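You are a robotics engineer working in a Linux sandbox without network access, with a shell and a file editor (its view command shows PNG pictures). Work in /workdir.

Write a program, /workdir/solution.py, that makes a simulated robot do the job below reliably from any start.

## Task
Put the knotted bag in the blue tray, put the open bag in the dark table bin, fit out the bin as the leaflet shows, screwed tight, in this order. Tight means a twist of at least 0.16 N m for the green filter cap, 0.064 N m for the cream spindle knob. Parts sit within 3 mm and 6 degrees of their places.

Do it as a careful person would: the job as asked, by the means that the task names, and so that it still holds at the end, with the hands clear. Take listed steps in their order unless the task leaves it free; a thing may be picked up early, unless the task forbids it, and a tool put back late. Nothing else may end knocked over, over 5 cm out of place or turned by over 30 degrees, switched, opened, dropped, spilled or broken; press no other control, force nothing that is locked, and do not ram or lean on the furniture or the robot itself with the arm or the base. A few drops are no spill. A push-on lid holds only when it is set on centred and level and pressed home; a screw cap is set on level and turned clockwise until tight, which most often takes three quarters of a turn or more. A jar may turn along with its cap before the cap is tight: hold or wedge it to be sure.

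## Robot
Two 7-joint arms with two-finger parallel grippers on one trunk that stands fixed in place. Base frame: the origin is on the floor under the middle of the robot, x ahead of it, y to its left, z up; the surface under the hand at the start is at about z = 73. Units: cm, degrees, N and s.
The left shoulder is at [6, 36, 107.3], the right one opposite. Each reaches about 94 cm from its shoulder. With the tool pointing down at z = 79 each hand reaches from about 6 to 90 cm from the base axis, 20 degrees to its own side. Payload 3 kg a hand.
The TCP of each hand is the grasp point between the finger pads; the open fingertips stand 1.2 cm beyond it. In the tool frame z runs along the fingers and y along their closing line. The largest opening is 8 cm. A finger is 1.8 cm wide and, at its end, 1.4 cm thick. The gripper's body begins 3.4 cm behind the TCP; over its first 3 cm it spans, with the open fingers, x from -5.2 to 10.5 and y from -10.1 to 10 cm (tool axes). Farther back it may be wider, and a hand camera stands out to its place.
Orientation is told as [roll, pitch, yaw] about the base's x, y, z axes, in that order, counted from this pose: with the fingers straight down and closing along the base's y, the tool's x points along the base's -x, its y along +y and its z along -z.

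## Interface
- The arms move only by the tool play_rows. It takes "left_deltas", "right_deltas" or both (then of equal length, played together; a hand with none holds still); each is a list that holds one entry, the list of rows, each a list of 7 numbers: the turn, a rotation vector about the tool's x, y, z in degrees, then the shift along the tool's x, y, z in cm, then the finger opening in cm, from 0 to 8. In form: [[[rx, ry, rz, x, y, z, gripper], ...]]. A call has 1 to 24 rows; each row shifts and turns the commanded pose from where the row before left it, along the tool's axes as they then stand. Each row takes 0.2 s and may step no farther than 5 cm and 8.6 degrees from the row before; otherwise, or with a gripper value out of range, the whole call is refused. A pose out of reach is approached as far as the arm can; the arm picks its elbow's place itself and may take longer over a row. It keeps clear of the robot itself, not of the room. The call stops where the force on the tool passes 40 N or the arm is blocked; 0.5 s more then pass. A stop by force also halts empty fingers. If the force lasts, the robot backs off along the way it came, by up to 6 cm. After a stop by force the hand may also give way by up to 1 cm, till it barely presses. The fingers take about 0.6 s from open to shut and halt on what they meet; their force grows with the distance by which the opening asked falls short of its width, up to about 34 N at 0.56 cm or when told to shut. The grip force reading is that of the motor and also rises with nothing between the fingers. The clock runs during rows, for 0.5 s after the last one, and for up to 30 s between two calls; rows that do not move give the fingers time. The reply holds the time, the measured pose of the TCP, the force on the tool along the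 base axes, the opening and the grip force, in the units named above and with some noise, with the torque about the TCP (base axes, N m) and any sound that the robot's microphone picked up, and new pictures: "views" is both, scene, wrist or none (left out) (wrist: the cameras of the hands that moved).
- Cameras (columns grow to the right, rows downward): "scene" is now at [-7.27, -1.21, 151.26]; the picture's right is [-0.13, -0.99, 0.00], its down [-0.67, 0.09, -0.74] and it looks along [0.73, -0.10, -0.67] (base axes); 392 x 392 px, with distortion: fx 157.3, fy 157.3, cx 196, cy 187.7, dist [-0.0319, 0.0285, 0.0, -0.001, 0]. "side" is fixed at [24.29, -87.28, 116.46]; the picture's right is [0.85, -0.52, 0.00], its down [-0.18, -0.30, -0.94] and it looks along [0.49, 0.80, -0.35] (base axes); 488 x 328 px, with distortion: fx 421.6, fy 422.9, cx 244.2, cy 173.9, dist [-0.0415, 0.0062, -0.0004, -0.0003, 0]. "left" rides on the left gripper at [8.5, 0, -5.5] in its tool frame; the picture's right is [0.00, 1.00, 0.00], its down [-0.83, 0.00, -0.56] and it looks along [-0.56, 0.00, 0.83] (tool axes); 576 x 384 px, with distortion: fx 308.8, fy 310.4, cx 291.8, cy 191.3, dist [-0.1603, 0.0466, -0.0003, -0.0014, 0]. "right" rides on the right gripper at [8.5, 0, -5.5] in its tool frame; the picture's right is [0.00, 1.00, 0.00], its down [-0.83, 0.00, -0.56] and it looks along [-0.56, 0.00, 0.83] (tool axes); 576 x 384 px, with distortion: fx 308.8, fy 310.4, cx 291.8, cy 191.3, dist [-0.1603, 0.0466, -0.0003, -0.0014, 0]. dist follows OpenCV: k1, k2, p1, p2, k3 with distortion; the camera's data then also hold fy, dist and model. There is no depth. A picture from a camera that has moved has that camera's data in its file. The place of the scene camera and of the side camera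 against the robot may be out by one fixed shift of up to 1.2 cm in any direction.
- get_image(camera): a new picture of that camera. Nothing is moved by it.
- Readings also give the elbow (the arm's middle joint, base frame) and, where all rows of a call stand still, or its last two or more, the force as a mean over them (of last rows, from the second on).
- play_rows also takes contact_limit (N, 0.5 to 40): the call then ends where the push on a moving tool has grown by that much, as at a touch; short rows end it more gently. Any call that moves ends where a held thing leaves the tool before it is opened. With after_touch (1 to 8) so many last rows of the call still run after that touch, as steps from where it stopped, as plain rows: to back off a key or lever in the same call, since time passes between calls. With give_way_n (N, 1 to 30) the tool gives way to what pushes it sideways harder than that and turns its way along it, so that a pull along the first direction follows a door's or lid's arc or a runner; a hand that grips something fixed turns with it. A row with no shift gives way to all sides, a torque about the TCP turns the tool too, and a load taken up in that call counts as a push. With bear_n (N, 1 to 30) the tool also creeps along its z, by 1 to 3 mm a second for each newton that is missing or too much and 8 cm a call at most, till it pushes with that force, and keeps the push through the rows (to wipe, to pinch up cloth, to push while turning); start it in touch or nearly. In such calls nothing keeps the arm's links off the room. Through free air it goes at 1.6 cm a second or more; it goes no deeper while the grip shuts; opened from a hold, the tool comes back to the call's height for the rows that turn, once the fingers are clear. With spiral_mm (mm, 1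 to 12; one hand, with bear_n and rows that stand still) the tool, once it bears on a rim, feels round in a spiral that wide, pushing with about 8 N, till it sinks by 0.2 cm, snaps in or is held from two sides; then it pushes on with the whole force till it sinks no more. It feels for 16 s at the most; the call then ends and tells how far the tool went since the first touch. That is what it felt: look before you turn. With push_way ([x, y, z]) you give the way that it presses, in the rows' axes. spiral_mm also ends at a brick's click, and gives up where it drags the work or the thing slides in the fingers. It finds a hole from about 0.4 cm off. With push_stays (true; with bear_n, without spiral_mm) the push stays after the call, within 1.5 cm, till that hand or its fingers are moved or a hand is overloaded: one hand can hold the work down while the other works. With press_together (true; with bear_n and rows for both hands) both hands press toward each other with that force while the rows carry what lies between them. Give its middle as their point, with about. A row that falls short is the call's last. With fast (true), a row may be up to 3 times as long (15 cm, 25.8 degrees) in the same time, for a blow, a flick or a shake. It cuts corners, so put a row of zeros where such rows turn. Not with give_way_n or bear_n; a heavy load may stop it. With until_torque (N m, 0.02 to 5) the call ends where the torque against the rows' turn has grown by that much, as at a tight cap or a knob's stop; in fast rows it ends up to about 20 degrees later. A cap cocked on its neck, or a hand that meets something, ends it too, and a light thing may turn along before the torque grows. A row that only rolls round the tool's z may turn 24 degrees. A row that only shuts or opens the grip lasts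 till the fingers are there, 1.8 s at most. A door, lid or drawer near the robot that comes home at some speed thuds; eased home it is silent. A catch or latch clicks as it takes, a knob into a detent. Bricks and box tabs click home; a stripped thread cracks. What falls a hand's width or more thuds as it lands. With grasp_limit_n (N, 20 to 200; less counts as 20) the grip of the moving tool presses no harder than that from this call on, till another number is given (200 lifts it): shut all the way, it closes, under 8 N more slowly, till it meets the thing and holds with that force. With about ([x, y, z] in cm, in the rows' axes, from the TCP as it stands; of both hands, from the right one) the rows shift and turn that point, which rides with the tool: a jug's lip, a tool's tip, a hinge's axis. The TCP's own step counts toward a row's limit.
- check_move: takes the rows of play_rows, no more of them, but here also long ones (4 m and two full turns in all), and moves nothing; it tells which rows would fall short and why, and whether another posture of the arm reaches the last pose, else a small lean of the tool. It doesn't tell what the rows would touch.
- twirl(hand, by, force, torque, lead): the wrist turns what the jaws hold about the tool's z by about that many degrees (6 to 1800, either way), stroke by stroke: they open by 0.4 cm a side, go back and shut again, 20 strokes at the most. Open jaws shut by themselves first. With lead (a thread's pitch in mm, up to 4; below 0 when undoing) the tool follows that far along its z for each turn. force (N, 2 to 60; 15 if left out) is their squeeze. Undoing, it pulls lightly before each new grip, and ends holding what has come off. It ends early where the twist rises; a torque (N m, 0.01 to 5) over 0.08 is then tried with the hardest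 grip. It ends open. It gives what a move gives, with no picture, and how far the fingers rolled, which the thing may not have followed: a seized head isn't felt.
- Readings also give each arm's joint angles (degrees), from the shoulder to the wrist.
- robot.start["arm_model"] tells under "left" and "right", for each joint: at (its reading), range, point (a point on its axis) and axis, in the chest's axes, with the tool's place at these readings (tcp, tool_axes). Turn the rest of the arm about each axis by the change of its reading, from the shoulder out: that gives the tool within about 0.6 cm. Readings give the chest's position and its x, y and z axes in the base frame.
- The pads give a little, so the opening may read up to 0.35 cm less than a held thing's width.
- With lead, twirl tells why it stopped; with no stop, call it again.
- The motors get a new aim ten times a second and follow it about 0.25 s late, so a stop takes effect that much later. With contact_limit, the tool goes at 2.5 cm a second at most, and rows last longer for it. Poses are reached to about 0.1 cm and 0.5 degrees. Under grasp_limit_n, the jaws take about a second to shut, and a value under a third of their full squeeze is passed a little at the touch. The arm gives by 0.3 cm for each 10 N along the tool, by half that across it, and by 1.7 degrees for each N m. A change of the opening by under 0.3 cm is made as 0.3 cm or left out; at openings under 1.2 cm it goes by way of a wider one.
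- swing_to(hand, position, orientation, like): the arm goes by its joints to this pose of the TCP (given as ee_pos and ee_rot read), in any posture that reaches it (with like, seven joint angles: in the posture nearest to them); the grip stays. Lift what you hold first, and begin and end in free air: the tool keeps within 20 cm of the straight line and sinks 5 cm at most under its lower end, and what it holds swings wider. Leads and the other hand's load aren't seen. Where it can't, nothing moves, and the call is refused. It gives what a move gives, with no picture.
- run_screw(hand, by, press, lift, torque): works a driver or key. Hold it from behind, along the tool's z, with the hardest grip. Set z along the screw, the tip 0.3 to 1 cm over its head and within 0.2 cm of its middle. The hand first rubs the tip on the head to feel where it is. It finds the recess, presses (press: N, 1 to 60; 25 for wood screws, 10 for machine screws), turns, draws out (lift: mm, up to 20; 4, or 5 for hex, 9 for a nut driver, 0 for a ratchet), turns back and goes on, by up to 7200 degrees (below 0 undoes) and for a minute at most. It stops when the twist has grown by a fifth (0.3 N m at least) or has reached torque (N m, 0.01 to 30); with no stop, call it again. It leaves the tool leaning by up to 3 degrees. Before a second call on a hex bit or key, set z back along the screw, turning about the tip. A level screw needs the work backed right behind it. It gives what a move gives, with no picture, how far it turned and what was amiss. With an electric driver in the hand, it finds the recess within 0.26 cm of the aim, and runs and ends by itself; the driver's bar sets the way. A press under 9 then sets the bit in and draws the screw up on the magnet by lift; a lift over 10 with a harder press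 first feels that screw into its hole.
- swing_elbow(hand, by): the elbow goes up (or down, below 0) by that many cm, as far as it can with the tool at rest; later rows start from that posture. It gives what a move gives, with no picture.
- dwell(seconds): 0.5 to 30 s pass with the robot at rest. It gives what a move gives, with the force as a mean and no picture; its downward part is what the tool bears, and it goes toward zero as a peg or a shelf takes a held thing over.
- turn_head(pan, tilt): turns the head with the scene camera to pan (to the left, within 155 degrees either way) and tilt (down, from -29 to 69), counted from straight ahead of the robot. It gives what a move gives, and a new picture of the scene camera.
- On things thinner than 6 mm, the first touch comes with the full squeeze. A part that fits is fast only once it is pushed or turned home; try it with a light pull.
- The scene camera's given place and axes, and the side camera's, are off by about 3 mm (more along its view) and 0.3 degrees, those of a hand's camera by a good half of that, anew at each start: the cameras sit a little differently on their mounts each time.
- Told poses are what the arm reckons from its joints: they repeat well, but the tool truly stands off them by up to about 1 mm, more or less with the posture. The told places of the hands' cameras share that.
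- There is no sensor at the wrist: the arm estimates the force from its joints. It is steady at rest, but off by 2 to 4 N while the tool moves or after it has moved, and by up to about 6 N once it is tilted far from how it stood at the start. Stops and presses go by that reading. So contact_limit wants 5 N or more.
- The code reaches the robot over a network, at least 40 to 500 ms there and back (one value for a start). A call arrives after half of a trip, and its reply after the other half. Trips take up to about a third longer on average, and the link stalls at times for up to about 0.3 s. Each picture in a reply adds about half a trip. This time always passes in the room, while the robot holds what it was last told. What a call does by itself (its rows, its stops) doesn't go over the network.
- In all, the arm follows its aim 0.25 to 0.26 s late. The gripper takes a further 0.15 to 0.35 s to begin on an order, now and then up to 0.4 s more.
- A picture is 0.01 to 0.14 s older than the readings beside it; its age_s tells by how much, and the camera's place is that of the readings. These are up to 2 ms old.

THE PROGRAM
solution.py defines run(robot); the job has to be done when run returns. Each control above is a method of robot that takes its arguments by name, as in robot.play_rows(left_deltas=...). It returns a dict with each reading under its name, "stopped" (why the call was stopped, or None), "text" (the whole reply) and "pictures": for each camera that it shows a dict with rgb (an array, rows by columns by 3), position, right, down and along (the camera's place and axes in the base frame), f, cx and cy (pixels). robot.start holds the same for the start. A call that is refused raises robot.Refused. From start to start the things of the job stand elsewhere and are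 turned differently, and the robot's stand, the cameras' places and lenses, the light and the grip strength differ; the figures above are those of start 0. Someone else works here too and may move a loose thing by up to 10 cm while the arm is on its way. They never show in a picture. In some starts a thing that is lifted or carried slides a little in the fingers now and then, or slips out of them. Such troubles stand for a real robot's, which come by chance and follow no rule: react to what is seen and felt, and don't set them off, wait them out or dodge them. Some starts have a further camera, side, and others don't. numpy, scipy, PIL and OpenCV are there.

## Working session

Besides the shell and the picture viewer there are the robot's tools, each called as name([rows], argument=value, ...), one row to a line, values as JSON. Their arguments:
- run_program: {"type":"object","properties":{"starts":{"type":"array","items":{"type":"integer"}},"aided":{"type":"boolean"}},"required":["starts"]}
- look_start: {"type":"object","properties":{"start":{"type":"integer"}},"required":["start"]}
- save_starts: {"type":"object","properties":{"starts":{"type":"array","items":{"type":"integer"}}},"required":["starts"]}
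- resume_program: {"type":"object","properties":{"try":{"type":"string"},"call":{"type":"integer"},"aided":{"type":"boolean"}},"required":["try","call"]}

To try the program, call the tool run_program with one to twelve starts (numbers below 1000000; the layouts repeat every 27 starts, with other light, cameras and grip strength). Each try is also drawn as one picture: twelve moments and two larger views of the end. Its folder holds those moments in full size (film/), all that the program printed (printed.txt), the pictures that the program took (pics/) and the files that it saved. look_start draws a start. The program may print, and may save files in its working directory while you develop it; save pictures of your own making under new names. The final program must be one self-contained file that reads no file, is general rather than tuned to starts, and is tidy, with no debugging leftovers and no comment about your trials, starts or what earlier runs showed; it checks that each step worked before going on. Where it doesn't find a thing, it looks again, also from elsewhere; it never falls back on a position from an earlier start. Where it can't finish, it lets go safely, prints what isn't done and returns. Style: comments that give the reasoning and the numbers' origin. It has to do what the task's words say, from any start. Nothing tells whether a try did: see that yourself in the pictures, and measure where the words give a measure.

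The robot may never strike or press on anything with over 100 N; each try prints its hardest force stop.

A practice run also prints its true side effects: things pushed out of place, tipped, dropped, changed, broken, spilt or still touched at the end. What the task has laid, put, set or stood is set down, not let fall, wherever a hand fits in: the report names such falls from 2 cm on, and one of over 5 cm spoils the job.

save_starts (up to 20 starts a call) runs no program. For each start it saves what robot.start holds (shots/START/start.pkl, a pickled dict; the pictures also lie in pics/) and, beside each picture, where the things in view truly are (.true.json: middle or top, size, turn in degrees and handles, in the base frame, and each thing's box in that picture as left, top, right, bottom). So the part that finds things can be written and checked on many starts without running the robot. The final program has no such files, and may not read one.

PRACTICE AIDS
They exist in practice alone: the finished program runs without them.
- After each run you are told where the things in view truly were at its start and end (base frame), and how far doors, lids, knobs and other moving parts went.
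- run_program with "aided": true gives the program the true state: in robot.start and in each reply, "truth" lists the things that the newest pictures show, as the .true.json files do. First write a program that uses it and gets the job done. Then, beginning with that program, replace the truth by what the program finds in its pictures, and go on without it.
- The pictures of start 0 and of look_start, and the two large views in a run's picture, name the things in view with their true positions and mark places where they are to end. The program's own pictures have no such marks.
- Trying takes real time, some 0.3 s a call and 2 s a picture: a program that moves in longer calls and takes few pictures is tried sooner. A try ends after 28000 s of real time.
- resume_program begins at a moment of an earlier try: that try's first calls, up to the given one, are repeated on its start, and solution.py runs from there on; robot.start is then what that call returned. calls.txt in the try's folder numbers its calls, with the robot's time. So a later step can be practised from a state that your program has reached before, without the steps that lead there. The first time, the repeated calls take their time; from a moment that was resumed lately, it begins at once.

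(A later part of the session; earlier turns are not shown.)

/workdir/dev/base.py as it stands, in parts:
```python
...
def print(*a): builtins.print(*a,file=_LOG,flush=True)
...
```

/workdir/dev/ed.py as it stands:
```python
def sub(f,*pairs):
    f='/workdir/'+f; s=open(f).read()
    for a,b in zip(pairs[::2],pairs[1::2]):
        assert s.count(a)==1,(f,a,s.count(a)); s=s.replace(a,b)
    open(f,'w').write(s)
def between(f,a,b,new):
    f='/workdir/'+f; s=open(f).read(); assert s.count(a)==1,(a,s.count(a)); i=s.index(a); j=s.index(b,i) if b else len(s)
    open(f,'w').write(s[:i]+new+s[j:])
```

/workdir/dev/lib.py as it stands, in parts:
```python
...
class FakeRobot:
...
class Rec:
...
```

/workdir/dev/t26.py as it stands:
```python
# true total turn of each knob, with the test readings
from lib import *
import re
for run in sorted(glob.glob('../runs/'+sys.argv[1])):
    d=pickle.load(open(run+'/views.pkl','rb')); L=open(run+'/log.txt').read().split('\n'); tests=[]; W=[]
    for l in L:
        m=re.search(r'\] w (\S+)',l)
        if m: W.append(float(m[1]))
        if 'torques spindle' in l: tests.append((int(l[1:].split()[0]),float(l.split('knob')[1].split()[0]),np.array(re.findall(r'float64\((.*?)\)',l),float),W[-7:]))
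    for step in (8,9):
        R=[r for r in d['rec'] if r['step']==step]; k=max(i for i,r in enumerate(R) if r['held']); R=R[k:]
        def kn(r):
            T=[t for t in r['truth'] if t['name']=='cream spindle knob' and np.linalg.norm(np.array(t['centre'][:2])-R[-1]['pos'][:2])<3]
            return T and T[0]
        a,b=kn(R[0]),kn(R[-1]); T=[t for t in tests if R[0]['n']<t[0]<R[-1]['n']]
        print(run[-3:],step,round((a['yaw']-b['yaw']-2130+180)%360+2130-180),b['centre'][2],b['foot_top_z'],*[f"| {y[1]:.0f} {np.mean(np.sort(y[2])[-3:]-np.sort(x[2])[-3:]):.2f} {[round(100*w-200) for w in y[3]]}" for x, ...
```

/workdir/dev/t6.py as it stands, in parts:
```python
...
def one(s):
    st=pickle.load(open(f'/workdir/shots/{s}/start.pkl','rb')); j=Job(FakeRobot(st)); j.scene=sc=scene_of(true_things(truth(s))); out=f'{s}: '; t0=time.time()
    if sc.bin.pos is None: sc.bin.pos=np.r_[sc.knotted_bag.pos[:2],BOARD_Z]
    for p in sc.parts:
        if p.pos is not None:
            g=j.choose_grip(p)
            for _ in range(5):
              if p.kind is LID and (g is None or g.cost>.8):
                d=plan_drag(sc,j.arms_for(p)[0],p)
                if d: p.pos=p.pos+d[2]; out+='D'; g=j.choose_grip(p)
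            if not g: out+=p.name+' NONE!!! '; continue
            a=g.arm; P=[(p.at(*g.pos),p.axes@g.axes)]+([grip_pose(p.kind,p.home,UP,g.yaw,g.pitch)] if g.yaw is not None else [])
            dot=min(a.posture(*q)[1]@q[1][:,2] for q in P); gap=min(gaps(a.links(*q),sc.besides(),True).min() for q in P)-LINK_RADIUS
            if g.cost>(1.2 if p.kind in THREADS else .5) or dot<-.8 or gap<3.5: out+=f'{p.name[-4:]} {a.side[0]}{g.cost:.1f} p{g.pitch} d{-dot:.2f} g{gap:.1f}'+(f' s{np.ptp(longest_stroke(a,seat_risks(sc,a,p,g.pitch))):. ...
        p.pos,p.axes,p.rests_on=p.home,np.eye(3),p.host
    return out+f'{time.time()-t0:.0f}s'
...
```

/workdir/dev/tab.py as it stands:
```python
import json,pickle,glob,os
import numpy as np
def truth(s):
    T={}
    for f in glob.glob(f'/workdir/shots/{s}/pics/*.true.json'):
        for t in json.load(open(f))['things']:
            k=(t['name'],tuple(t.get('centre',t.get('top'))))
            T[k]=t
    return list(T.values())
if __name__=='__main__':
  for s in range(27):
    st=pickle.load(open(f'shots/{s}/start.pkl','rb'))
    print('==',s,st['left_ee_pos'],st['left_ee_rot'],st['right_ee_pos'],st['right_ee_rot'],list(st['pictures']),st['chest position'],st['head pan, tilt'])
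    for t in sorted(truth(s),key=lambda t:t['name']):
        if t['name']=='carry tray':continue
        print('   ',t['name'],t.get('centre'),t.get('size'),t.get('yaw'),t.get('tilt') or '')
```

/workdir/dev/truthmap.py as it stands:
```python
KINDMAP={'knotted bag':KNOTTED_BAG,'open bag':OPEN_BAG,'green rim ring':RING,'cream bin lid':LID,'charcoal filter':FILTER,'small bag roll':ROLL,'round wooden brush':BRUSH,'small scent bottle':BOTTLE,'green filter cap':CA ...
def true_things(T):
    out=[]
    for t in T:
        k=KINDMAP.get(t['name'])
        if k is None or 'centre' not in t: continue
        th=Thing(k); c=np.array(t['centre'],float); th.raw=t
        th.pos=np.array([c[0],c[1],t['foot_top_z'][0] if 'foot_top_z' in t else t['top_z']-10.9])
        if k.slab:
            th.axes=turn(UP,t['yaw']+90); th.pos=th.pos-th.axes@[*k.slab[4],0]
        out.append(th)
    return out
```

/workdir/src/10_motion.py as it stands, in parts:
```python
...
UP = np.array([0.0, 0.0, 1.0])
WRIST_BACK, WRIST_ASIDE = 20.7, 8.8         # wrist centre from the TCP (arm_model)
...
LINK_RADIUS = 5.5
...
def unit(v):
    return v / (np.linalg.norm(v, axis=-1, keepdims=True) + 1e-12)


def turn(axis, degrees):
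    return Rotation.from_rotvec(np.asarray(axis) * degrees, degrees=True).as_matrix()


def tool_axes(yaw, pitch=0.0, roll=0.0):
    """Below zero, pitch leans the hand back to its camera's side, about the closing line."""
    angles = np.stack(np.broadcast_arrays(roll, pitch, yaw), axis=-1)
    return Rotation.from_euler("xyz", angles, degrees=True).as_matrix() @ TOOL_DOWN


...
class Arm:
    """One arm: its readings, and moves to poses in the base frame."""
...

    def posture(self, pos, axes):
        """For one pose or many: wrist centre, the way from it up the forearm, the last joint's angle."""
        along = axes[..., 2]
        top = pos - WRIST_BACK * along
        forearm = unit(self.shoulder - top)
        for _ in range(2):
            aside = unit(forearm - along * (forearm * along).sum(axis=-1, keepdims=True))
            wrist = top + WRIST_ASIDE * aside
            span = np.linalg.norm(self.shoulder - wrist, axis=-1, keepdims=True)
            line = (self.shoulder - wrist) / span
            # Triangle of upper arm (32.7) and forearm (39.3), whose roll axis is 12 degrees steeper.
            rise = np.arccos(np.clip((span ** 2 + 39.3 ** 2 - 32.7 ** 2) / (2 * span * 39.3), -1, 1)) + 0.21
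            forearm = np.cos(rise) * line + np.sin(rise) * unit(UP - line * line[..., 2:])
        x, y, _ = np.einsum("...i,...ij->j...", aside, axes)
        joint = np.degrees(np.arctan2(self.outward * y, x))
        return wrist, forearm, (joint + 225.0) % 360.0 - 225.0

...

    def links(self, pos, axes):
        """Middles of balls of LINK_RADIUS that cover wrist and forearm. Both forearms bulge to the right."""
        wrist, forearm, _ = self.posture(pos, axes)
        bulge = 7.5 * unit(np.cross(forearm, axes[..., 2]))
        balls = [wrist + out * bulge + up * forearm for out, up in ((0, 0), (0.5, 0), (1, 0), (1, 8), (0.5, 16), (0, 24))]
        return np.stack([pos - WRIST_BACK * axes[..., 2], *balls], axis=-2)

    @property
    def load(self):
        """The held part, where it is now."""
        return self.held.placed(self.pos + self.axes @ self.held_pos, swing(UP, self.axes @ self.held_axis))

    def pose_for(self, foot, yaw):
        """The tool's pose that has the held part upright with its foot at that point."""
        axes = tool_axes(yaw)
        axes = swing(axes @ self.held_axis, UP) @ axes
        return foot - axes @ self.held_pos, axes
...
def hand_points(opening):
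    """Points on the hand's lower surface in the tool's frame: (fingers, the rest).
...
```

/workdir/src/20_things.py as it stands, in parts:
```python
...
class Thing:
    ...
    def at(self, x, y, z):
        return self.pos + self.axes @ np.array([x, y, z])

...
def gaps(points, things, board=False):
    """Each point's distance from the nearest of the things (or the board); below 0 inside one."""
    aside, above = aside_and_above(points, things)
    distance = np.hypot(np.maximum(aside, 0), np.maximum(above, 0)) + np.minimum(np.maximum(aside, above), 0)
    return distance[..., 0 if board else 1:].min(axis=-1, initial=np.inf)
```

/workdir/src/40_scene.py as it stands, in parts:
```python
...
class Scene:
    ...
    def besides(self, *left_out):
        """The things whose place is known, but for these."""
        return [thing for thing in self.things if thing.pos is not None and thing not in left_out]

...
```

```bash
cd /workdir/dev && cat > t27.py <<'EOF'
# posture model against the true joints
from lib import *
def fk(st,side,q):
    m=st['arm_model'][side]; P=np.array(m['point'],float)+st['chest position']; A=np.array(m['axis'],float); tcp=np.array(m['tcp'],float)+st['chest position']
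    P=np.vstack([P,tcp])
    for i in range(7):
        R=turn(unit(A[i]),q[i]-m['at'][i]); P[i+1:]=P[i]+(P[i+1:]-P[i])@R.T; A[i+1:]=A[i+1:]@R.T
    return P,A
def rows(run):
    d=pickle.load(open(run+'/views.pkl','rb')); st=d['start']; arms={h:Arm(FakeRobot(st),h) for h in('left','right')}
    for n,h,pos,rot,q,el in d['joints']:
        a=arms[h]; ax=tool_axes(rot[2],rot[1],rot[0]); pos=np.array(pos); w,f,j=a.posture(pos,ax); P,A=fk(st,h,q)
        line=unit(P[5]-a.shoulder); up=unit(UP-line*line[2]); e=np.array(el)-a.shoulder
        sw=np.degrees(np.arctan2(e@np.cross(up,line)*a.outward,e@up))
        yield dict(n=n,h=h,pos=pos,rot=rot,q=q,sw=sw,w=w,f=f,j=j,W=P[5],F=-A[4],A=A,P=P,a=a,ax=ax)
if __name__=='__main__':
    for run in sorted(glob.glob('../runs/'+sys.argv[1])):
        R=list(rows(run)); o=run[-3:]
        for h in('left','right'):
            Q=[r for r in R if r['h']==h and r['pos'][2]<95]
            o+=f"  {h[0]} swivel {np.percentile([r['sw'] for r in Q],[0,10,50,90,100]).round()} wrist err {np.percentile([np.linalg.norm(r['w']-r['W']) for r in Q],[50,90,100]).round(1)}"
        print(o)
    for r in rows('../runs/024_start135'):
        if r['n'] in(201,204,206,207,225,246): print(r['n'],r['pos'],r['rot'],r['q'],round(r['sw']),'model',r['w'],r['f'],'true',r['W'],r['F'],r['A'][5])
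EOF
python t27.py '024_*'
```

```text
135  l swivel [ 1.  2. 11. 31. 31.] wrist err [1.4 4.3 4.6]  r swivel [-6. -0. 20. 42. 49.] wrist err [1.9 6.4 8.9]
138  l swivel [ 0.  3.  7. 21. 23.] wrist err [0.6 2.9 3. ]  r swivel [-3. 14. 35. 49. 55.] wrist err [3.7 6.8 8.7]
140  l swivel [-6. -2.  1. 19. 20.] wrist err [0.3 1.5 2.3]  r swivel [-30.  12.  32.  46.  56.] wrist err [3.1 4.6 7.2]
144  l swivel [-16. -14.  14.  31.  32.] wrist err [1.4 4.  4. ]  r swivel [-20.   4.  30.  55.  59.] wrist err [3.3 7.1 8.7]
145  l swivel [ 0.  3.  7. 23. 25.] wrist err [0.6 3.5 3.8]  r swivel [-8. -0.  9. 18. 24.] wrist err [1.3 2.5 4.3]
146  l swivel [-17. -14.  14.  29.  29.] wrist err [1.4 3.9 4.1]  r swivel [-21.  11.  24.  48.  56.] wrist err [2.4 5.7 8.5]
148  l swivel [-5. -5.  2. 25. 27.] wrist err [0.4 3.6 3.9]  r swivel [-4.  7. 15. 38. 45.] wrist err [2.  3.5 5.1]
152  l swivel [ 3.  8. 15. 26. 27.] wrist err [1.4 3.7 3.8]  r swivel [-13.  -0.  17.  31.  36.] wrist err [2.2 4.9 6.9]
156  l swivel [-61. -41.   6.  22.  31.] wrist err [2.2 3.8 5.1]  r swivel [-36.  13.  31.  47.  54.] wrist err [3.8 6.8 9.2]
157  l swivel [-1. -0.  2. 23. 26.] wrist err [0.3 3.5 3.8]  r swivel [-24.   9.  34.  50.  56.] wrist err [3.7 7.2 9.7]
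160  l swivel [ 7.  8. 21. 24. 25.] wrist err [1.7 3.4 3.6]  r swivel [-4.  1. 33. 56. 64.] wrist err [ 3.5  8.8 13.3]
161  l swivel [-7. -6. -0. 23. 25.] wrist err [0.4 3.  3.5]  r swivel [-42.   6.  27.  43.  52.] wrist err [2.6 4.7 6.7]
201 [ 69.87 -16.65  89.2 ] [0.0, -35.2, 85.0] [-20.1, 36.5, 35.0, 107.5, 25.0, 35.5, -96.9] 20 model [ 61.4  -24.48 108.51] [-0.69 -0.14  0.71] true [ 60.22 -26.89 106.68] [-0.61 -0.36  0.71] [0.19 0.8  0.57]
204 [ 85.09 -24.49  78.04] [-0.1, 25.0, 129.9] [10.0, 64.8, 2.3, 62.9, -34.6, 44.9, -95.9] 2 model [ 72.35 -22.99  96.52] [-0.78 -0.15  0.61] true [ 72.23 -22.72  96.37] [-0.77 -0.17  0.61] [-0.5   0.76 -0.42]
206 [ 85.38 -24.79  76.38] [-0.7, 25.3, 129.3] [10.0, 67.5, 1.8, 60.6, -34.7, 44.1, -95.2] 2 model [ 72.53 -23.36  94.79] [-0.77 -0.15  0.61] true [ 72.43 -23.06  94.59] [-0.77 -0.16  0.62] [-0.5   0.76 -0.42]
207 [ 85.43 -24.78  76.28] [-0.5, 25.5, 129.2] [10.1, 67.6, 1.6, 60.4, -34.8, 44.2, -95.0] 2 model [ 72.61 -23.25  94.7 ] [-0.78 -0.15  0.61] true [ 72.47 -23.07  94.59] [-0.77 -0.16  0.62] [-0.5   0.75 -0.43]
225 [ 85.25 -24.75  77.33] [-2.5, 17.2, 129.0] [6.1, 66.2, 6.5, 60.8, -27.7, 45.2, -102.9] 6 model [ 72.83 -24.38  96.08] [-0.79 -0.14  0.6 ] true [ 72.94 -24.52  96.21] [-0.78 -0.18  0.6 ] [-0.42  0.87 -0.28]
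246 [ 85.25 -24.8   78.47] [-3.6, 20.1, 128.6] [6.2, 63.6, 6.2, 64.6, -31.6, 42.5, -99.1] 6 model [ 72.26 -24.47  96.83] [-0.77 -0.13  0.62] true [ 72.3  -24.49  96.91] [-0.77 -0.18  0.61] [-0.46  0.83 -0.33]
```

```bash
cd /workdir/dev && python - <<'EOF'
from t27 import *
R=Rec('024_start135')
for r in R.rec:
    if 190<r['n']<260:
        T={t['name']:t for t in r['truth']}
        print(r['n'],[ (T[k].get('centre'),T[k].get('yaw')) for k in('green rim ring','green filter cap','dark table bin') if k in T])
r,a,sc,p,v=R.at(205)
for q in rows('../runs/024_start135'):
    if q['n'] in(204,206,246,247,248):
        L=a.links(q['pos'],q['ax']); print(q['n'],q['pos'],q['rot'],gaps(L,sc.besides())-5.5, 'body',gaps(q['pos']+hand_points(5.6)[1]@q['ax'].T,sc.besides()).min(),'mirror',gaps(2*L[1]-L[3]+np.array([0,4,8,12])[:,None]*q['F'],sc.besides())-5.5)
EOF
cd ..; grep -l "leant" runs/*/log.txt; grep -h -m2 "leant" runs/0{12,22,23}*/log.txt | cut -c1-230
```

```text
201 [([73.4, -6.4, 88.8], -96.0), ([73.5, -6.5, 93.1], 68.0), ([73.3, -11.9, 81.2], -90.0)]
203 [([73.4, -6.4, 88.8], -96.0), ([73.5, -6.5, 93.1], 68.0), ([73.3, -11.9, 81.2], -90.0)]
205 [([73.4, -6.4, 88.8], -96.0), ([73.5, -6.5, 93.1], 68.0), ([73.3, -11.9, 81.2], -90.0)]
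212 [([73.4, -6.1, 88.8], -95.0), ([73.5, -6.1, 93.1], 69.0), ([73.3, -11.7, 81.2], -90.0)]
213 [([73.4, -6.1, 88.8], -95.0), ([73.5, -6.1, 93.1], 69.0), ([73.3, -11.7, 81.2], -90.0)]
216 [([73.4, -6.1, 88.8], -95.0), ([73.5, -6.1, 93.1], 69.0), ([73.3, -11.7, 81.2], -90.0)]
217 [([73.4, -6.1, 88.8], -95.0), ([73.5, -6.1, 93.1], 69.0), ([73.3, -11.7, 81.2], -90.0)]
220 [([73.4, -6.1, 88.8], -95.0), ([73.5, -6.1, 93.1], 69.0), ([73.3, -11.7, 81.2], -90.0)]
222 [([73.4, -6.1, 88.8], -95.0), ([73.5, -6.1, 93.1], 69.0), ([73.3, -11.7, 81.2], -90.0)]
224 [([73.4, -6.1, 88.8], -95.0), ([73.5, -6.1, 93.1], 69.0), ([73.3, -11.7, 81.2], -90.0)]
226 [([73.4, -6.1, 88.8], -95.0), ([73.5, -6.1, 93.1], 69.0), ([73.3, -11.7, 81.2], -90.0)]
232 [([73.4, -6.1, 88.8], -95.0), ([73.5, -6.1, 93.1], 69.0), ([73.3, -11.7, 81.2], -90.0)]
233 [([73.4, -6.1, 88.8], -95.0), ([73.5, -6.1, 93.1], 69.0), ([73.3, -11.7, 81.2], -90.0)]
236 [([73.4, -6.1, 88.8], -95.0), ([73.5, -6.1, 93.1], 69.0), ([73.3, -11.7, 81.2], -90.0)]
237 [([73.4, -6.1, 88.8], -95.0), ([73.5, -6.1, 93.1], 69.0), ([73.3, -11.7, 81.2], -90.0)]
240 [([73.4, -6.1, 88.8], -95.0), ([73.5, -6.1, 93.1], 69.0), ([73.3, -11.7, 81.2], -90.0)]
242 [([73.4, -6.1, 88.8], -95.0), ([73.5, -6.1, 93.1], 69.0), ([73.3, -11.7, 81.2], -90.0)]
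244 [([73.4, -6.1, 88.8], -95.0), ([73.5, -6.1, 93.1], 69.0), ([73.3, -11.7, 81.2], -90.0)]
246 [([73.4, -6.1, 88.8], -95.0), ([73.5, -6.1, 93.1], 69.0), ([73.3, -11.7, 81.2], -90.0)]
252 [([73.5, -6.0, 88.8], -95.0), ([73.5, -6.0, 93.1], 68.0), ([73.4, -11.6, 81.2], -91.0)]
254 [([73.5, -6.0, 88.8], -95.0), ([73.5, -6.0, 93.1], 68.0), ([73.4, -11.6, 81.2], -91.0)]
204 [ 85.09 -24.49  78.04] [-0.1, 25.0, 129.9] [ 3.55  6.21  9.49 12.89 16.82 19.75 24.5 ] body 2.0286665 mirror [ 0.4   3.53  6.97 10.58]
206 [ 85.38 -24.79  76.38] [-0.7, 25.3, 129.3] [ 2.65  5.7   8.98 12.39 16.01 18.73 23.4 ] body 1.772602 mirror [-0.03  2.75  6.04  9.57]
246 [ 85.25 -24.8   78.47] [-3.6, 20.1, 128.6] [ 5.85  7.64 11.   14.47 18.22 20.89 25.42] body 3.0921488 mirror [ 1.51  4.59  7.97 11.52]
247 [ 85.13 -24.44  75.83] [-1.0, 27.7, 129.3] [ 1.16  5.13  8.25 11.55 15.28 18.23 23.1 ] body 1.1357219 mirror [-0.01  2.7   5.93  9.44]
248 [ 85.06 -24.3   75.55] [-1.0, 27.7, 129.3] [ 0.86  4.93  8.03 11.32 15.03 18.01 22.91] body 0.9833751 mirror [-0.11  2.57  5.79  9.3 ]
runs/012_start6/log.txt
runs/022_start9/log.txt
runs/023_start111/log.txt
runs/024_start135/log.txt
runs/024_start144/log.txt
[74 151s]     . l 5 [85.16 16.28 78.1 ] [  0.1 -14.7  15.2] F [ 0.5 -1.   0.6] T [-0.07, 0.05, -0.01] w 6.7 contact=8.0 the left forearm leant on something, up to 32 N stops so far: 1 stopped in row 5 (left hand): the arm was bloc
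[74 184s]     . l 15 [87.59 12.98 79.83] [ -0.4 -35.2 -49.6] F [0.3 0.1 0.1] T [-0.31, 0.19, -0.05] w 6.67 contact=8.0 the left wrist leant on something, up to 31 N
[216 474s]     . r 8 [74.77 -7.36 80.33] [  -0.6   55.1 -144.2] F [2.2 0.  0.1] T [0.19, 0.57, -0.01] w 5.67 contact=8.0 the right forearm leant on something, up to 26 N stopped in row 8 (right hand): the arm was blocked; the comm
[238 538s]     . r 8 [74.9  -7.26 80.49] [   0.6   55.9 -143.1] F [ 1.7 -1.4  0.5] T [0.16, 0.22, -0.15] w 5.67 contact=8.0 the right forearm leant on something, up to 29 N
```

```bash
cd /workdir/dev && grep -h "leant" ../runs/024_start144/log.txt | cut -c1-200; cat > t28.py <<'EOF'
from t27 import *
for s in sys.argv[2:]:
    run=sys.argv[1]+'_start'+s; R=Rec(run); last=None; print(run)
    for r in R.rec:
        t=[t for t in r['truth'] if t['name']=='knotted bag']
        if t and r['step'] and (c:=(t[0]['centre'],t[0]['yaw'],t[0]['tilt']))!=last: print('  bag',r['n'],r['step'],c); last=c
    for q in rows('../runs/'+run):
        rr=[r for r in R.rec if r['n']<=q['n']]
        if not rr or not rr[-1]['step'] or q['h']!='left': continue
        sc=R.get(rr[-1])[2]; z=q['ax'][:,2]; top=q['pos']-20.7*z; b=-q['A'][5]
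        for th in (sc.knotted_bag,sc.ring if sc.ring.seated else sc.bin):
            g=gaps(np.array([top,q['W'],q['W']+7.5*b,q['W']-7.5*b]),[th])-5.5; body=gaps(q['pos']+hand_points(8.)[1]@q['ax'].T,[th])
            if min(g.min(),body.min())<1.5 and np.linalg.norm((q['pos']-th.pos)[:2])>8: print('    ',q['n'],th.name[:4],q['pos'].round(),np.round(q['rot'][1:]),'sw',round(q['sw']),'top,wrist,bulge,mirror',g.round(1),'body',round(float(body.min()),1),hand_points(8.)[1][body.argmin()].round(),'model',round(float(gaps(q['a'].links(q['pos'],q['ax']),[th]).min()-5.5),1))
EOF
python t28.py 024 144 146 135 140 161
```

```text
[79 208s]     . l 15 [87.87 13.   79.73] [ -0.1 -35.2 -50.1] F [-0.6  0.6  2.3] T [0.27, 0.01, 0.32] w 6.7 contact=8.0 the left wrist leant on something, up to 7 N
024_start144
  bag 29 1 ([70.6, 27.1, 82.6], -115.0, 0)
  bag 80 3 ([69.9, 28.0, 82.6], -119.0, 0)
  bag 84 3 ([69.3, 28.3, 82.6], -125.0, 0)
  bag 541 9 ([69.4, 28.3, 82.6], -125.0, 0)
     65 knot [88. 16. 77.] [-25.  20.] sw -13 top,wrist,bulge,mirror [9.9 3.2 9.4 0.4] body 4.2 [ 3. 10. -7.] model 2.3
     65 rim  [88. 16. 77.] [-25.  20.] sw -13 top,wrist,bulge,mirror [ 4.3  7.4  2.4 13.6] body 1.1 [  3. -10. -10.] model 3.9
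     66 knot [88. 16. 76.] [-25.  20.] sw -13 top,wrist,bulge,mirror [ 9.7  3.   9.4 -0. ] body 4.0 [  3.  10. -10.] model 2.0
     66 rim  [88. 16. 76.] [-25.  20.] sw -13 top,wrist,bulge,mirror [ 3.8  7.2  2.2 13.4] body 1.2 [  3. -10. -10.] model 3.7
     67 knot [88. 16. 76.] [-25.  20.] sw -13 top,wrist,bulge,mirror [ 9.7  2.9  9.2 -0.2] body 4.0 [  3.  10. -10.] model 2.0
     67 rim  [88. 16. 76.] [-25.  20.] sw -13 top,wrist,bulge,mirror [ 3.8  7.2  2.3 13.4] body 1.1 [  3. -10. -10.] model 3.8
     68 knot [87. 17. 76.] [-25.  20.] sw -14 top,wrist,bulge,mirror [ 8.2  1.6  8.2 -1.1] body 2.8 [  3.  10. -10.] model 0.5
     68 rim  [87. 17. 76.] [-25.  20.] sw -14 top,wrist,bulge,mirror [ 4.8  8.7  3.8 14.8] body 1.3 [  3. -10. -10.] model 4.8
     69 knot [87. 17. 78.] [-25.  20.] sw -13 top,wrist,bulge,mirror [9.  2.4 8.4 0.8] body 3.5 [ 3. 10. -7.] model 1.6
     69 rim  [87. 17. 78.] [-25.  20.] sw -13 top,wrist,bulge,mirror [ 6.   9.2  4.1 15.4] body 1.4 [  3. -10. -10.] model 5.9
     73 rim  [85. 15. 76.] [-20.  35.] sw -16 top,wrist,bulge,mirror [ 3.2  6.4  1.5 12.5] body 2.0 [11. -1. -7.] model 2.8
     75 knot [84. 16. 76.] [-20.  35.] sw -15 top,wrist,bulge,mirror [10.   4.1 10.3  1.2] body 1.4 [ 3. 10. -7.] model 3.2
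     77 knot [88. 13. 87.] [-35. -50.] sw 28 top,wrist,bulge,mirror [10.3  4.6 10.3  1.3] body 6.2 [11. -1. -7.] model 7.5
     78 knot [88. 13. 87.] [-35. -50.] sw 28 top,wrist,bulge,mirror [10.3  4.6 10.3  1.3] body 6.2 [11. -1. -7.] model 7.5
     79 knot [88. 13. 80.] [-35. -50.] sw 29 top,wrist,bulge,mirror [ 5.  -1.4  5.8 -4.3] body 4.5 [11. -1. -7.] model 2.5
     80 knot [88. 13. 80.] [-35. -50.] sw 29 top,wrist,bulge,mirror [ 5.1 -1.4  5.8 -4.3] body 4.5 [11. -1. -7.] model 2.6
     81 knot [88. 13. 77.] [-35. -50.] sw 29 top,wrist,bulge,mirror [ 3.9 -2.1  5.  -4.5] body 4.5 [11. -1. -7.] model 1.5
     82 knot [88. 13. 77.] [-35. -50.] sw 30 top,wrist,bulge,mirror [ 3.9 -2.   5.1 -4.5] body 4.5 [11. -1. -7.] model 1.5
024_start146
  bag 29 1 ([70.6, 27.1, 82.6], -109.0, 0)
  bag 82 3 ([70.6, 28.1, 82.6], -107.0, 0)
  bag 86 3 ([70.9, 28.7, 82.6], -100.0, 0)
  bag 171 5 ([70.9, 28.8, 82.6], -100.0, 0)
  bag 657 9 ([71.0, 28.8, 82.6], -100.0, 0)
     46 knot [83. 29. 78.] [ -10. -115.] sw 19 top,wrist,bulge,mirror [9.4 4.7 4.2 9.2] body 1.2 [ -2. -10.  -3.] model 4.1
     47 knot [83. 29. 78.] [ -10. -115.] sw 19 top,wrist,bulge,mirror [9.4 4.8 4.3 9.2] body 1.2 [ -2. -10.  -3.] model 4.1
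     48 knot [83. 29. 76.] [ -10. -115.] sw 20 top,wrist,bulge,mirror [8.2 2.7 1.7 8.1] body 1.1 [ -2. -10.  -5.] model 1.6
     49 knot [83. 29. 76.] [ -10. -115.] sw 20 top,wrist,bulge,mirror [8.3 2.7 1.7 8.1] body 1.1 [ -2. -10.  -5.] model 1.6
     67 knot [88. 16. 77.] [-25.  24.] sw -16 top,wrist,bulge,mirror [11.2  4.4 10.5  1.3] body 4.3 [ 3. 10. -7.] model 3.5
     67 rim  [88. 16. 77.] [-25.  24.] sw -16 top,wrist,bulge,mirror [ 3.6  6.5  1.5 12.8] body 1.8 [  3. -10. -10.] model 2.9
     68 knot [88. 16. 77.] [-25.  25.] sw -16 top,wrist,bulge,mirror [10.9  4.1 10.2  0.7] body 4.2 [  3.  10. -10.] model 3.3
     68 rim  [88. 16. 77.] [-25.  25.] sw -16 top,wrist,bulge,mirror [ 3.1  6.4  1.4 12.7] body 1.8 [  3. -10. -10.] model 2.9
     69 knot [88. 16. 77.] [-25.  25.] sw -17 top,wrist,bulge,mirror [10.9  4.1 10.1  0.7] body 4.2 [  3.  10. -10.] model 3.2
     70 knot [87. 17. 77.] [-25.  25.] sw -16 top,wrist,bulge,mirror [ 9.4  2.8  9.1 -0.4] body 2.9 [ 3. 10. -7.] model 1.7
     71 knot [87. 17. 79.] [-25.  25.] sw -16 top,wrist,bulge,mirror [10.1  3.5  9.4  1.4] body 3.4 [ 3. 10. -7.] model 2.6
     74 rim  [85. 15. 77.] [-20.  30.] sw -15 top,wrist,bulge,mirror [ 3.9  6.9  2.  13. ] body 1.4 [  3. -10. -10.] model 3.5
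     75 knot [85. 15. 77.] [-20.  30.] sw -14 top,wrist,bulge,mirror [10.9  4.8 11.2  1.1] body 2.8 [ 3. 10. -7.] model 3.9
     75 rim  [85. 15. 77.] [-20.  30.] sw -14 top,wrist,bulge,mirror [ 3.5  6.7  1.8 12.8] body 1.4 [  3. -10. -10.] model 3.2
     76 knot [86. 15. 77.] [-20.  30.] sw -14 top,wrist,bulge,mirror [10.8  4.7 11.1  1.1] body 2.8 [ 3. 10. -7.] model 3.8
     76 rim  [86. 15. 77.] [-20.  30.] sw -14 top,wrist,bulge,mirror [ 3.5  6.8  1.9 12.9] body 1.4 [  3. -10. -10.] model 3.3
     77 knot [84. 16. 77.] [-20.  30.] sw -14 top,wrist,bulge,mirror [ 9.6  4.  10.5  0.3] body 1.3 [ 3. 10. -7.] model 2.8
     77 rim  [84. 16. 77.] [-20.  30.] sw -14 top,wrist,bulge,mirror [ 4.1  7.8  3.2 13.8] body 0.9 [  3. -10. -10.] model 4.1
     78 rim  [84. 16. 79.] [-20.  30.] sw -14 top,wrist,bulge,mirror [ 5.5  8.7  4.  14.6] body 1.0 [  3. -10. -10.] model 5.5
     79 knot [88. 13. 87.] [-35. -50.] sw 26 top,wrist,bulge,mirror [10.2  4.4 10.3  1. ] body 6.3 [11. -1. -7.] model 7.3
     80 knot [88. 13. 87.] [-35. -50.] sw 27 top,wrist,bulge,mirror [10.1  4.4 10.3  1. ] body 6.2 [11. -1. -7.] model 7.3
     81 knot [88. 13. 80.] [-35. -50.] sw 28 top,wrist,bulge,mirror [ 5.  -1.1  6.1 -4.7] body 4.7 [11. -1. -7.] model 2.7
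     82 knot [88. 13. 80.] [-35. -50.] sw 28 top,wrist,bulge,mirror [ 5.  -1.1  6.1 -4.7] body 4.7 [11. -1. -7.] model 2.7
     83 knot [88. 13. 77.] [-35. -50.] sw 29 top,wrist,bulge,mirror [ 4.1 -1.5  5.5 -4.8] body 4.7 [11. -1. -7.] model 1.8
     84 knot [88. 13. 77.] [-35. -50.] sw 29 top,wrist,bulge,mirror [ 4.1 -1.5  5.5 -4.8] body 4.8 [11. -1. -7.] model 1.8
024_start135
  bag 33 1 ([65.7, 22.2, 82.6], -96.0, 0)
  bag 157 5 ([65.7, 22.3, 82.6], -96.0, 0)
  bag 252 8 ([65.8, 22.3, 82.6], -96.0, 0)
     71 knot [85.  6. 80.] [-35. -60.] sw 31 top,wrist,bulge,mirror [ 8.4  0.8  6.9 -0.8] body 8.3 [11. -1. -7.] model 4.1
     72 knot [85.  6. 80.] [-35. -60.] sw 31 top,wrist,bulge,mirror [ 8.5  0.8  6.9 -0.8] body 8.3 [11. -1. -7.] model 4.1
     73 knot [85.  6. 77.] [-35. -60.] sw 31 top,wrist,bulge,mirror [ 7.4  0.2  6.  -1.2] body 8.2 [11. -1. -7.] model 3.3
     74 knot [85.  6. 77.] [-35. -60.] sw 31 top,wrist,bulge,mirror [ 7.4  0.2  6.  -1.2] body 8.2 [11. -1. -7.] model 3.3
024_start140
  bag 29 1 ([70.7, 37.0, 82.6], -90.0, 0)
  bag 688 9 ([70.7, 37.1, 82.6], -90.0, 0)
     68 knot [86. 23. 77.] [-15. -75.] sw 20 top,wrist,bulge,mirror [10.1  3.7 10.  -0.2] body 6.2 [11. -1. -7.] model 4.8
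     69 knot [86. 23. 76.] [-15. -75.] sw 20 top,wrist,bulge,mirror [ 9.9  3.4  9.8 -0.6] body 6.3 [11. -1. -7.] model 4.4
     70 knot [86. 23. 76.] [-15. -75.] sw 20 top,wrist,bulge,mirror [ 9.8  3.4  9.8 -0.6] body 6.3 [11. -1. -7.] model 4.4
     71 knot [81. 26. 76.] [-15. -75.] sw 19 top,wrist,bulge,mirror [ 4.6  0.2  6.9 -2.7] body 1.0 [11. -1. -7.] model 2.2
     72 knot [81. 26. 78.] [-15. -75.] sw 19 top,wrist,bulge,mirror [ 5.7  1.9  7.9 -0.6] body 1.0 [11. -1. -7.] model 3.5
     75 knot [85. 24. 80.] [-15. -55.] sw 15 top,wrist,bulge,mirror [ 9.5  4.2 10.6  0.4] body 3.0 [11. -1. -7.] model 5.5
     76 knot [85. 24. 80.] [-15. -55.] sw 15 top,wrist,bulge,mirror [ 9.5  4.2 10.6  0.4] body 3.0 [11. -1. -7.] model 5.5
     77 knot [85. 24. 77.] [-15. -55.] sw 15 top,wrist,bulge,mirror [ 8.3  2.7  9.6 -1.9] body 2.5 [11. -1. -7.] model 4.0
     78 knot [85. 24. 77.] [-15. -55.] sw 15 top,wrist,bulge,mirror [ 8.3  2.7  9.6 -1.9] body 2.6 [11. -1. -7.] model 4.0
024_start161
  bag 31 1 ([70.5, 37.1, 82.6], -90.0, 0)
  bag 656 9 ([70.6, 37.1, 82.6], -90.0, 0)
     68 knot [86. 23. 77.] [-20. -70.] sw 23 top,wrist,bulge,mirror [ 8.7  2.4  9.1 -1.8] body 5.5 [11. -1. -7.] model 4.0
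     69 knot [86. 23. 77.] [-20. -70.] sw 22 top,wrist,bulge,mirror [ 8.5  2.   8.7 -2.2] body 5.6 [11. -1. -7.] model 3.6
     70 knot [86. 23. 77.] [-20. -70.] sw 22 top,wrist,bulge,mirror [ 8.4  2.   8.8 -2.2] body 5.5 [11. -1. -7.] model 3.6
     71 knot [83. 25. 77.] [-20. -70.] sw 22 top,wrist,bulge,mirror [ 5.7  0.2  7.2 -3.8] body 2.7 [11. -1. -7.] model 2.4
     72 knot [83. 25. 78.] [-20. -70.] sw 21 top,wrist,bulge,mirror [ 6.7  1.6  8.1 -1.8] body 2.6 [11. -1. -7.] model 3.6
     75 knot [87. 22. 80.] [-30. -55.] sw 24 top,wrist,bulge,mirror [ 7.3  2.   9.3 -3.9] body 5.1 [11. -1. -7.] model 4.8
     76 knot [87. 22. 80.] [-30. -55.] sw 24 top,wrist,bulge,mirror [ 7.3  2.   9.3 -3.9] body 5.1 [11. -1. -7.] model 4.8
     77 knot [87. 22. 77.] [-30. -55.] sw 24 top,wrist,bulge,mirror [ 6.   0.8  8.1 -5. ] body 5.0 [11. -1. -7.] model 3.7
     78 knot [87. 22. 77.] [-30. -55.] sw 25 top,wrist,bulge,mirror [ 6.1  1.   8.3 -4.9] body 5.1 [11. -1. -7.] model 3.8
     78 rim  [87. 22. 77.] [-30. -55.] sw 25 top,wrist,bulge,mirror [11.3  9.8  5.1 16. ] body 1.5 [ -2. -10.  -5.] model 4.5
     79 knot [87. 22. 77.] [-30. -55.] sw 25 top,wrist,bulge,mirror [ 6.1  0.9  8.2 -4.9] body 5.1 [11. -1. -7.] model 3.8
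```

```bash
cd /workdir/dev && cat > t29.py <<'EOF'
from t27 import *
for run in sorted(glob.glob('../runs/'+sys.argv[1])):
    R=Rec(run.split('/')[-1]); O=[]; cache={}
    for q in rows(run):
        rr=[r for r in R.rec if r['n']<=q['n']]
        if not rr or not rr[-1]['step'] or q['h']!='right': continue
        if rr[-1]['n'] not in cache: cache[rr[-1]['n']]=R.get(rr[-1])[2]
        sc=cache[rr[-1]['n']]; z=q['ax'][:,2]; top=q['pos']-20.7*z; b=-q['A'][5]
        O.append((q['n'],*(gaps(np.array([top,q['W'],q['W']+7.5*b,q['W']-7.5*b]),sc.besides(),True)-5.5),q['sw']))
    O=np.array(O); print(run[-3:],O[:,1:5].min(0).round(1),[(int(o[0]),round(o[4],1)) for o in O[np.argsort(O[:,4])[:5]].tolist() if o[4]<2])
EOF
python t29.py '024_*'
```

```text
135 [ 1.1  4.8  6.8 -0.4] [(208, -0.4), (207, -0.2), (206, -0.2), (249, -0.0), (248, 0.1)]
138 [7.  7.7 3.  8.9] []
140 [ 8.  11.7  6.2  9.2] []
144 [ 6.7 11.4  5.5  9.3] []
145 [ 5.5 10.4  6.3  7.2] []
146 [ 3.  10.7 10.4  7.3] []
148 [ 6.5 11.7  5.5  7.7] []
152 [ 8.5 10.8  6.8  8.5] []
156 [ 9.3 10.4  7.6  4.4] []
157 [ 9.3 11.5  9.2 10.4] []
160 [8.  8.3 1.  5.1] []
161 [ 6.7  7.2  4.2 10.8] []
```

```bash
cd /workdir && ls runs/024_start135/film | head -30; python - <<'EOF'
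import cv2,glob,numpy as np
f=sorted(glob.glob('/workdir/runs/024_start135/film/*'))
ims=[cv2.imread(x) for x in f]; print([i.shape for i in ims][:3])
a=cv2.imread('/workdir/start0/pics/000_scene.png'); print(a.shape)
o=[cv2.resize(i[int(.15*i.shape[0]):int(.6*i.shape[0])],(1000,450),interpolation=cv2.INTER_CUBIC) for i in (ims[0],ims[6])]
cv2.imwrite('/workdir/v/a.png',np.vstack(o))
EOF
```

```text
00_0s.png
01_54s.png
02_93s.png
03_150s.png
04_215s.png
05_299s.png
06_419s.png
07_625s.png
08_819s.png
09_1010s.png
10_1183s.png
11_1358s.png
[(400, 640, 3), (400, 640, 3), (400, 640, 3)]
(392, 392, 3)
```

View /workdir/v/a.png

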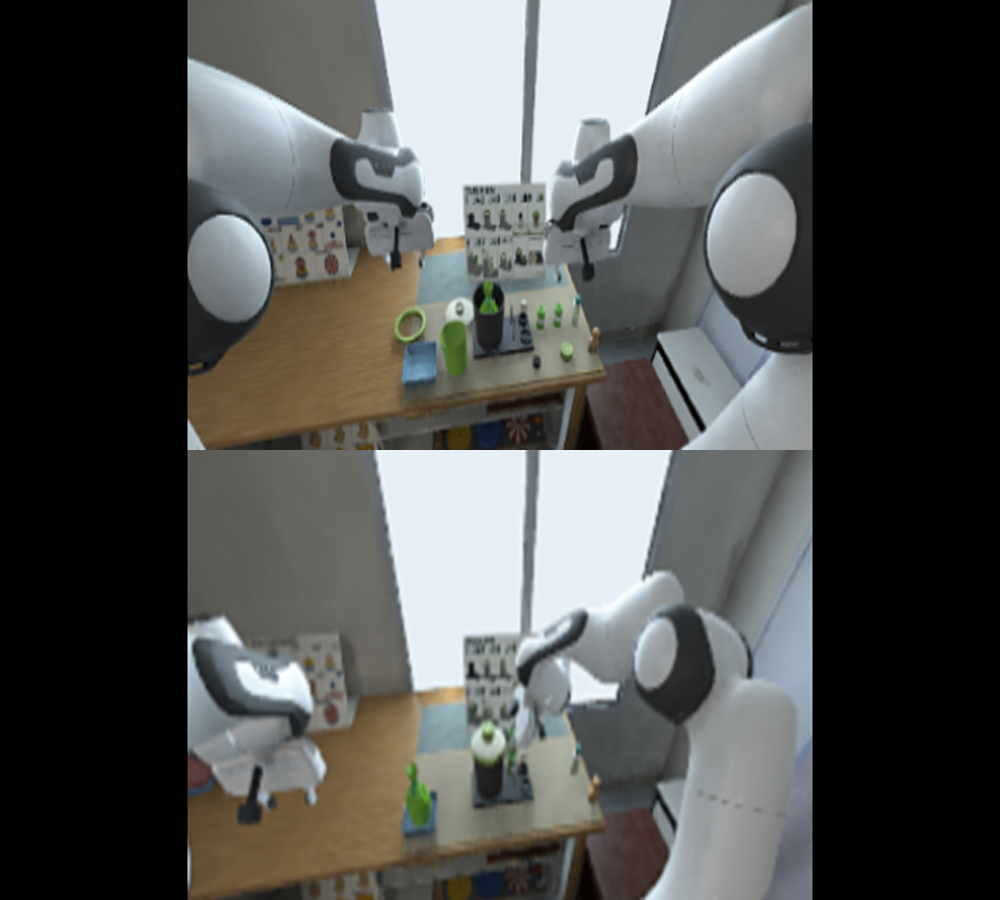

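```bash
cd /workdir/dev; cat > t30.py <<'EOF'
from t27 import *
D=[]
for run in sorted(glob.glob('../runs/024_*')):
    seen=set(); R=Rec(run.split('/')[-1])
    for q in rows(run):
        key=(q['h'],*np.round(q['pos'][:2]/4),round(q['rot'][1]/10),round(q['rot'][2]/20))
        if q['pos'][2]>95 or key in seen: continue
        seen.add(key); a=q['a']; line=unit((q['pos']-a.shoulder)*[1,1,0]); out=np.cross(UP,line)*a.outward
        rr=[r for r in R.rec if r['n']<=q['n']]
        D.append((a.outward,q['sw'],-q['ax'][:,2]@out,q['j'],q['ax'][:,2]@line,np.linalg.norm(q['w']-a.shoulder)-65,np.degrees(np.arctan2(line[1]*a.outward,line[0])),rr[-1]['step'] or 0))
D=np.array(D,float)
for s in(1,-1,0):
    Q=D[(D[:,0]==s)|(s==0)]
    for cols in([2],[2,3],[2,3,4,5,6]):
        X=np.c_[np.ones(len(Q)),Q[:,cols]]; c=np.linalg.lstsq(X,Q[:,1],rcond=None)[0]; e=Q[:,1]-X@c; print(s,len(Q),cols,c,'res',np.percentile(e,[0,5,25,75,95,100]).round())
X=np.c_[np.ones(len(D)),D[:,[2,3]]]; e=D[:,1]-X@np.linalg.lstsq(X,D[:,1],rcond=None)[0]
for k in range(12): print(k,np.percentile(e[D[:,7]==k],[0,10,50,90,100]).round(),end='; ')
EOF
python t30.py
```

```text
1 175 [2] [ 3.64 45.62] res [-65. -28.  -4.   8.  15.  23.]
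1 175 [2, 3] [ 2.7  38.77 -0.04] res [-63. -31.  -2.   6.  12.  19.]
1 175 [2, 3, 4, 5, 6] [-0.05 35.35 -0.04 -0.4   0.37 -0.29] res [-56. -18.  -3.   4.  18.  28.]
-1 545 [2] [13.8  23.61] res [-45. -24. -10.  10.  25.  33.]
-1 545 [2, 3] [ 7.85 14.6  -0.13] res [-33. -18.  -9.   7.  22.  29.]
-1 545 [2, 3, 4, 5, 6] [ 7.35 13.98 -0.13 -2.25  0.16 -0.06] res [-30. -17.  -9.   7.  22.  30.]
0 720 [2] [10.56 30.18] res [-71. -23.  -9.   8.  26.  33.]
0 720 [2, 3] [ 5.98 19.84 -0.11] res [-68. -17.  -7.   6.  23.  30.]
0 720 [2, 3, 4, 5, 6] [ 3.79 17.92 -0.12 -2.27  0.2  -0.18] res [-66. -15.  -6.   6.  23.  31.]
0 [-14. -12.  -5.   1.   2.]; 1 [-8. -7. -2.  2.  4.]; 2 [-9. -6.  0.  2.  7.]; 3 [-30.  -8.  -1.   7.   9.]; 4 [-28. -26.  -4.   2.   6.]; 5 [-22. -16.  -2.   0.   2.]; 6 [-28. -14.  -8.   1.   6.]; 7 [-20. -14.  -9.  -0.   6.]; 8 [-19.  -9.  -2.  10.  22.]; 9 [-14.  -1.  11.  22.  29.]; 10 [-68. -55.   9.  25.  29.]; 11 [-1.  5. 25. 28. 30.]; 
```

```bash
cd /workdir/dev && cat > /tmp/e.py <<'EOF'
exec(open('/workdir/dev/ed.py').read())
sub('src/10_motion.py',
'''    def posture(self, pos, axes):
        """For one pose or many: wrist centre, the way from it up the forearm, the last joint's angle."""
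        along = axes[..., 2]
''','''    def posture(self, pos, axes, swayed=False):
        """For one pose or many: wrist centre, the way from it up the forearm, the last joint's angle.

        The elbow is straight up or, if swayed, leans aside as the hand does; the arm picks a place between.
        """
        along = axes[..., 2]
        elbow = [0.0, 0.1 * self.outward, 0.0] - along if swayed else UP
''',
'np.sin(rise) * unit(UP - line * line[..., 2:])','np.sin(rise) * square_to(line, elbow)',
'aside = unit(forearm - along * (forearm * along).sum(axis=-1, keepdims=True))','aside = square_to(along, forearm)',
'''def turn(axis, degrees):''','''def square_to(axis, v):
    """The direction nearest to v that is square to the axis."""
    return unit(v - axis * (v * axis).sum(axis=-1, keepdims=True))


def turn(axis, degrees):''')
between('src/10_motion.py','    def links(self','    @property\n    def load','''    def links(self, pos, axes):
        """Middles of balls of LINK_RADIUS that cover the wrist and the forearm, which bulges inward."""
        balls = [pos - WRIST_BACK * axes[..., 2]]
        for swayed in (False, True):
            wrist, forearm, _ = self.posture(pos, axes, swayed)
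            inward = self.outward * unit(np.cross(forearm, axes[..., 2]))
            balls += [wrist + bulge * inward + up * forearm
                      for bulge, up in ((0, 0), (3.7, 0), (7.5, 0), (7.5, 8), (3.7, 16), (0, 24))]
        return np.stack(balls, axis=-2)

''')
EOF
python /tmp/e.py; python - <<'EOF'
from t27 import *
for run,ns in(('024_start144',(68,79,81)),('024_start135',(73,206)),('024_start161',(71,77))):
    for q in rows('../runs/'+run):
        if q['n'] in ns: print(run,q['n'],q['W'],q['w'],q['a'].posture(q['pos'],q['ax'],True)[0])
EOF
sed -i 's/or dot<-.8 or gap<3.5/or gap<2/; s/else .5)/else .85)/' t6.py; python t6.py 'range(27)'
```

```text
024_start144 68 [70.96 17.93 92.39] [71.74 19.43 93.09] [71.11 18.32 92.64]
024_start144 79 [72.18 21.87 93.18] [72.44 18.39 95.18] [72.26 22.38 92.94]
024_start144 81 [72.17 21.64 90.81] [72.42 18.29 92.73] [72.23 22.18 90.58]
024_start135 73 [70.69 16.63 91.07] [70.82 13.33 93.18] [70.81 17.14 90.86]
024_start135 206 [ 72.43 -23.06  94.59] [ 72.53 -23.36  94.79] [ 71.7  -21.86  93.99]
024_start161 71 [72.1  31.33 94.88] [72.33 29.06 95.68] [72.12 31.7  94.76]
024_start161 77 [72.99 29.7  93.  ] [73.51 27.12 94.33] [72.99 30.46 92.59]
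0: lid l0.8 p-30 d0.80 g1.2 | knob r1.3 p25 d0.64 g7.5 s70 | knob r1.7 p-25 d0.60 g8.6 s50 | 12s
1: 13s
2: knob r1.2 p30 d0.81 g10.9 s45 | 12s
3: 12s
4: 13s
5: ring l0.5 p5 d0.50 g1.5 | Dlid l0.5 p-25 d0.76 g1.4 | knob r2.3 p-30 d0.80 g8.3 s20 | knob r1.3 p30 d0.47 g9.2 s40 | 12s
6: 12s
7: roll r1.4 p-25 d0.87 g9.3 | 12s
8: 11s
9: DDDknob r1.5 p-30 d0.72 g8.2 s35 | 25s
10: roll r1.1 p-25 d0.87 g9.3 | knob r1.5 p25 d0.41 g5.5 s50 | 13s
11: ring l0.5 p5 d0.50 g1.1 | DDDknob r1.7 p30 d0.88 g10.5 s30 | 23s
12: 12s
13: knob r1.3 p25 d0.33 g5.7 s50 | 13s
14: roll r1.0 p-25 d0.87 g9.2 | 12s
15: knob r1.4 p25 d0.90 g2.7 s50 | knob r1.4 p-25 d0.69 g5.5 s50 | 12s
16: roll r1.0 p-25 d0.87 g9.2 | knob r1.4 p25 d0.82 g1.6 s50 | 12s
17: lid l0.8 p-30 d0.80 g1.2 | 12s
18: 13s
19: roll r1.2 p-25 d0.89 g10.0 | 12s
20: knob r1.6 p-30 d0.72 g7.9 s55 | 12s
21: 12s
22: 12s
23: lid l0.4 p-30 d0.78 g1.8 | 12s
24: 12s
25: lid l0.7 p-30 d0.80 g1.2 | 11s
26: ring l0.6 p10 d0.48 g1.6 | Dlid l0.5 p-25 d0.76 g1.4 | knob r2.3 p-30 d0.81 g11.2 s20 | 12s
```

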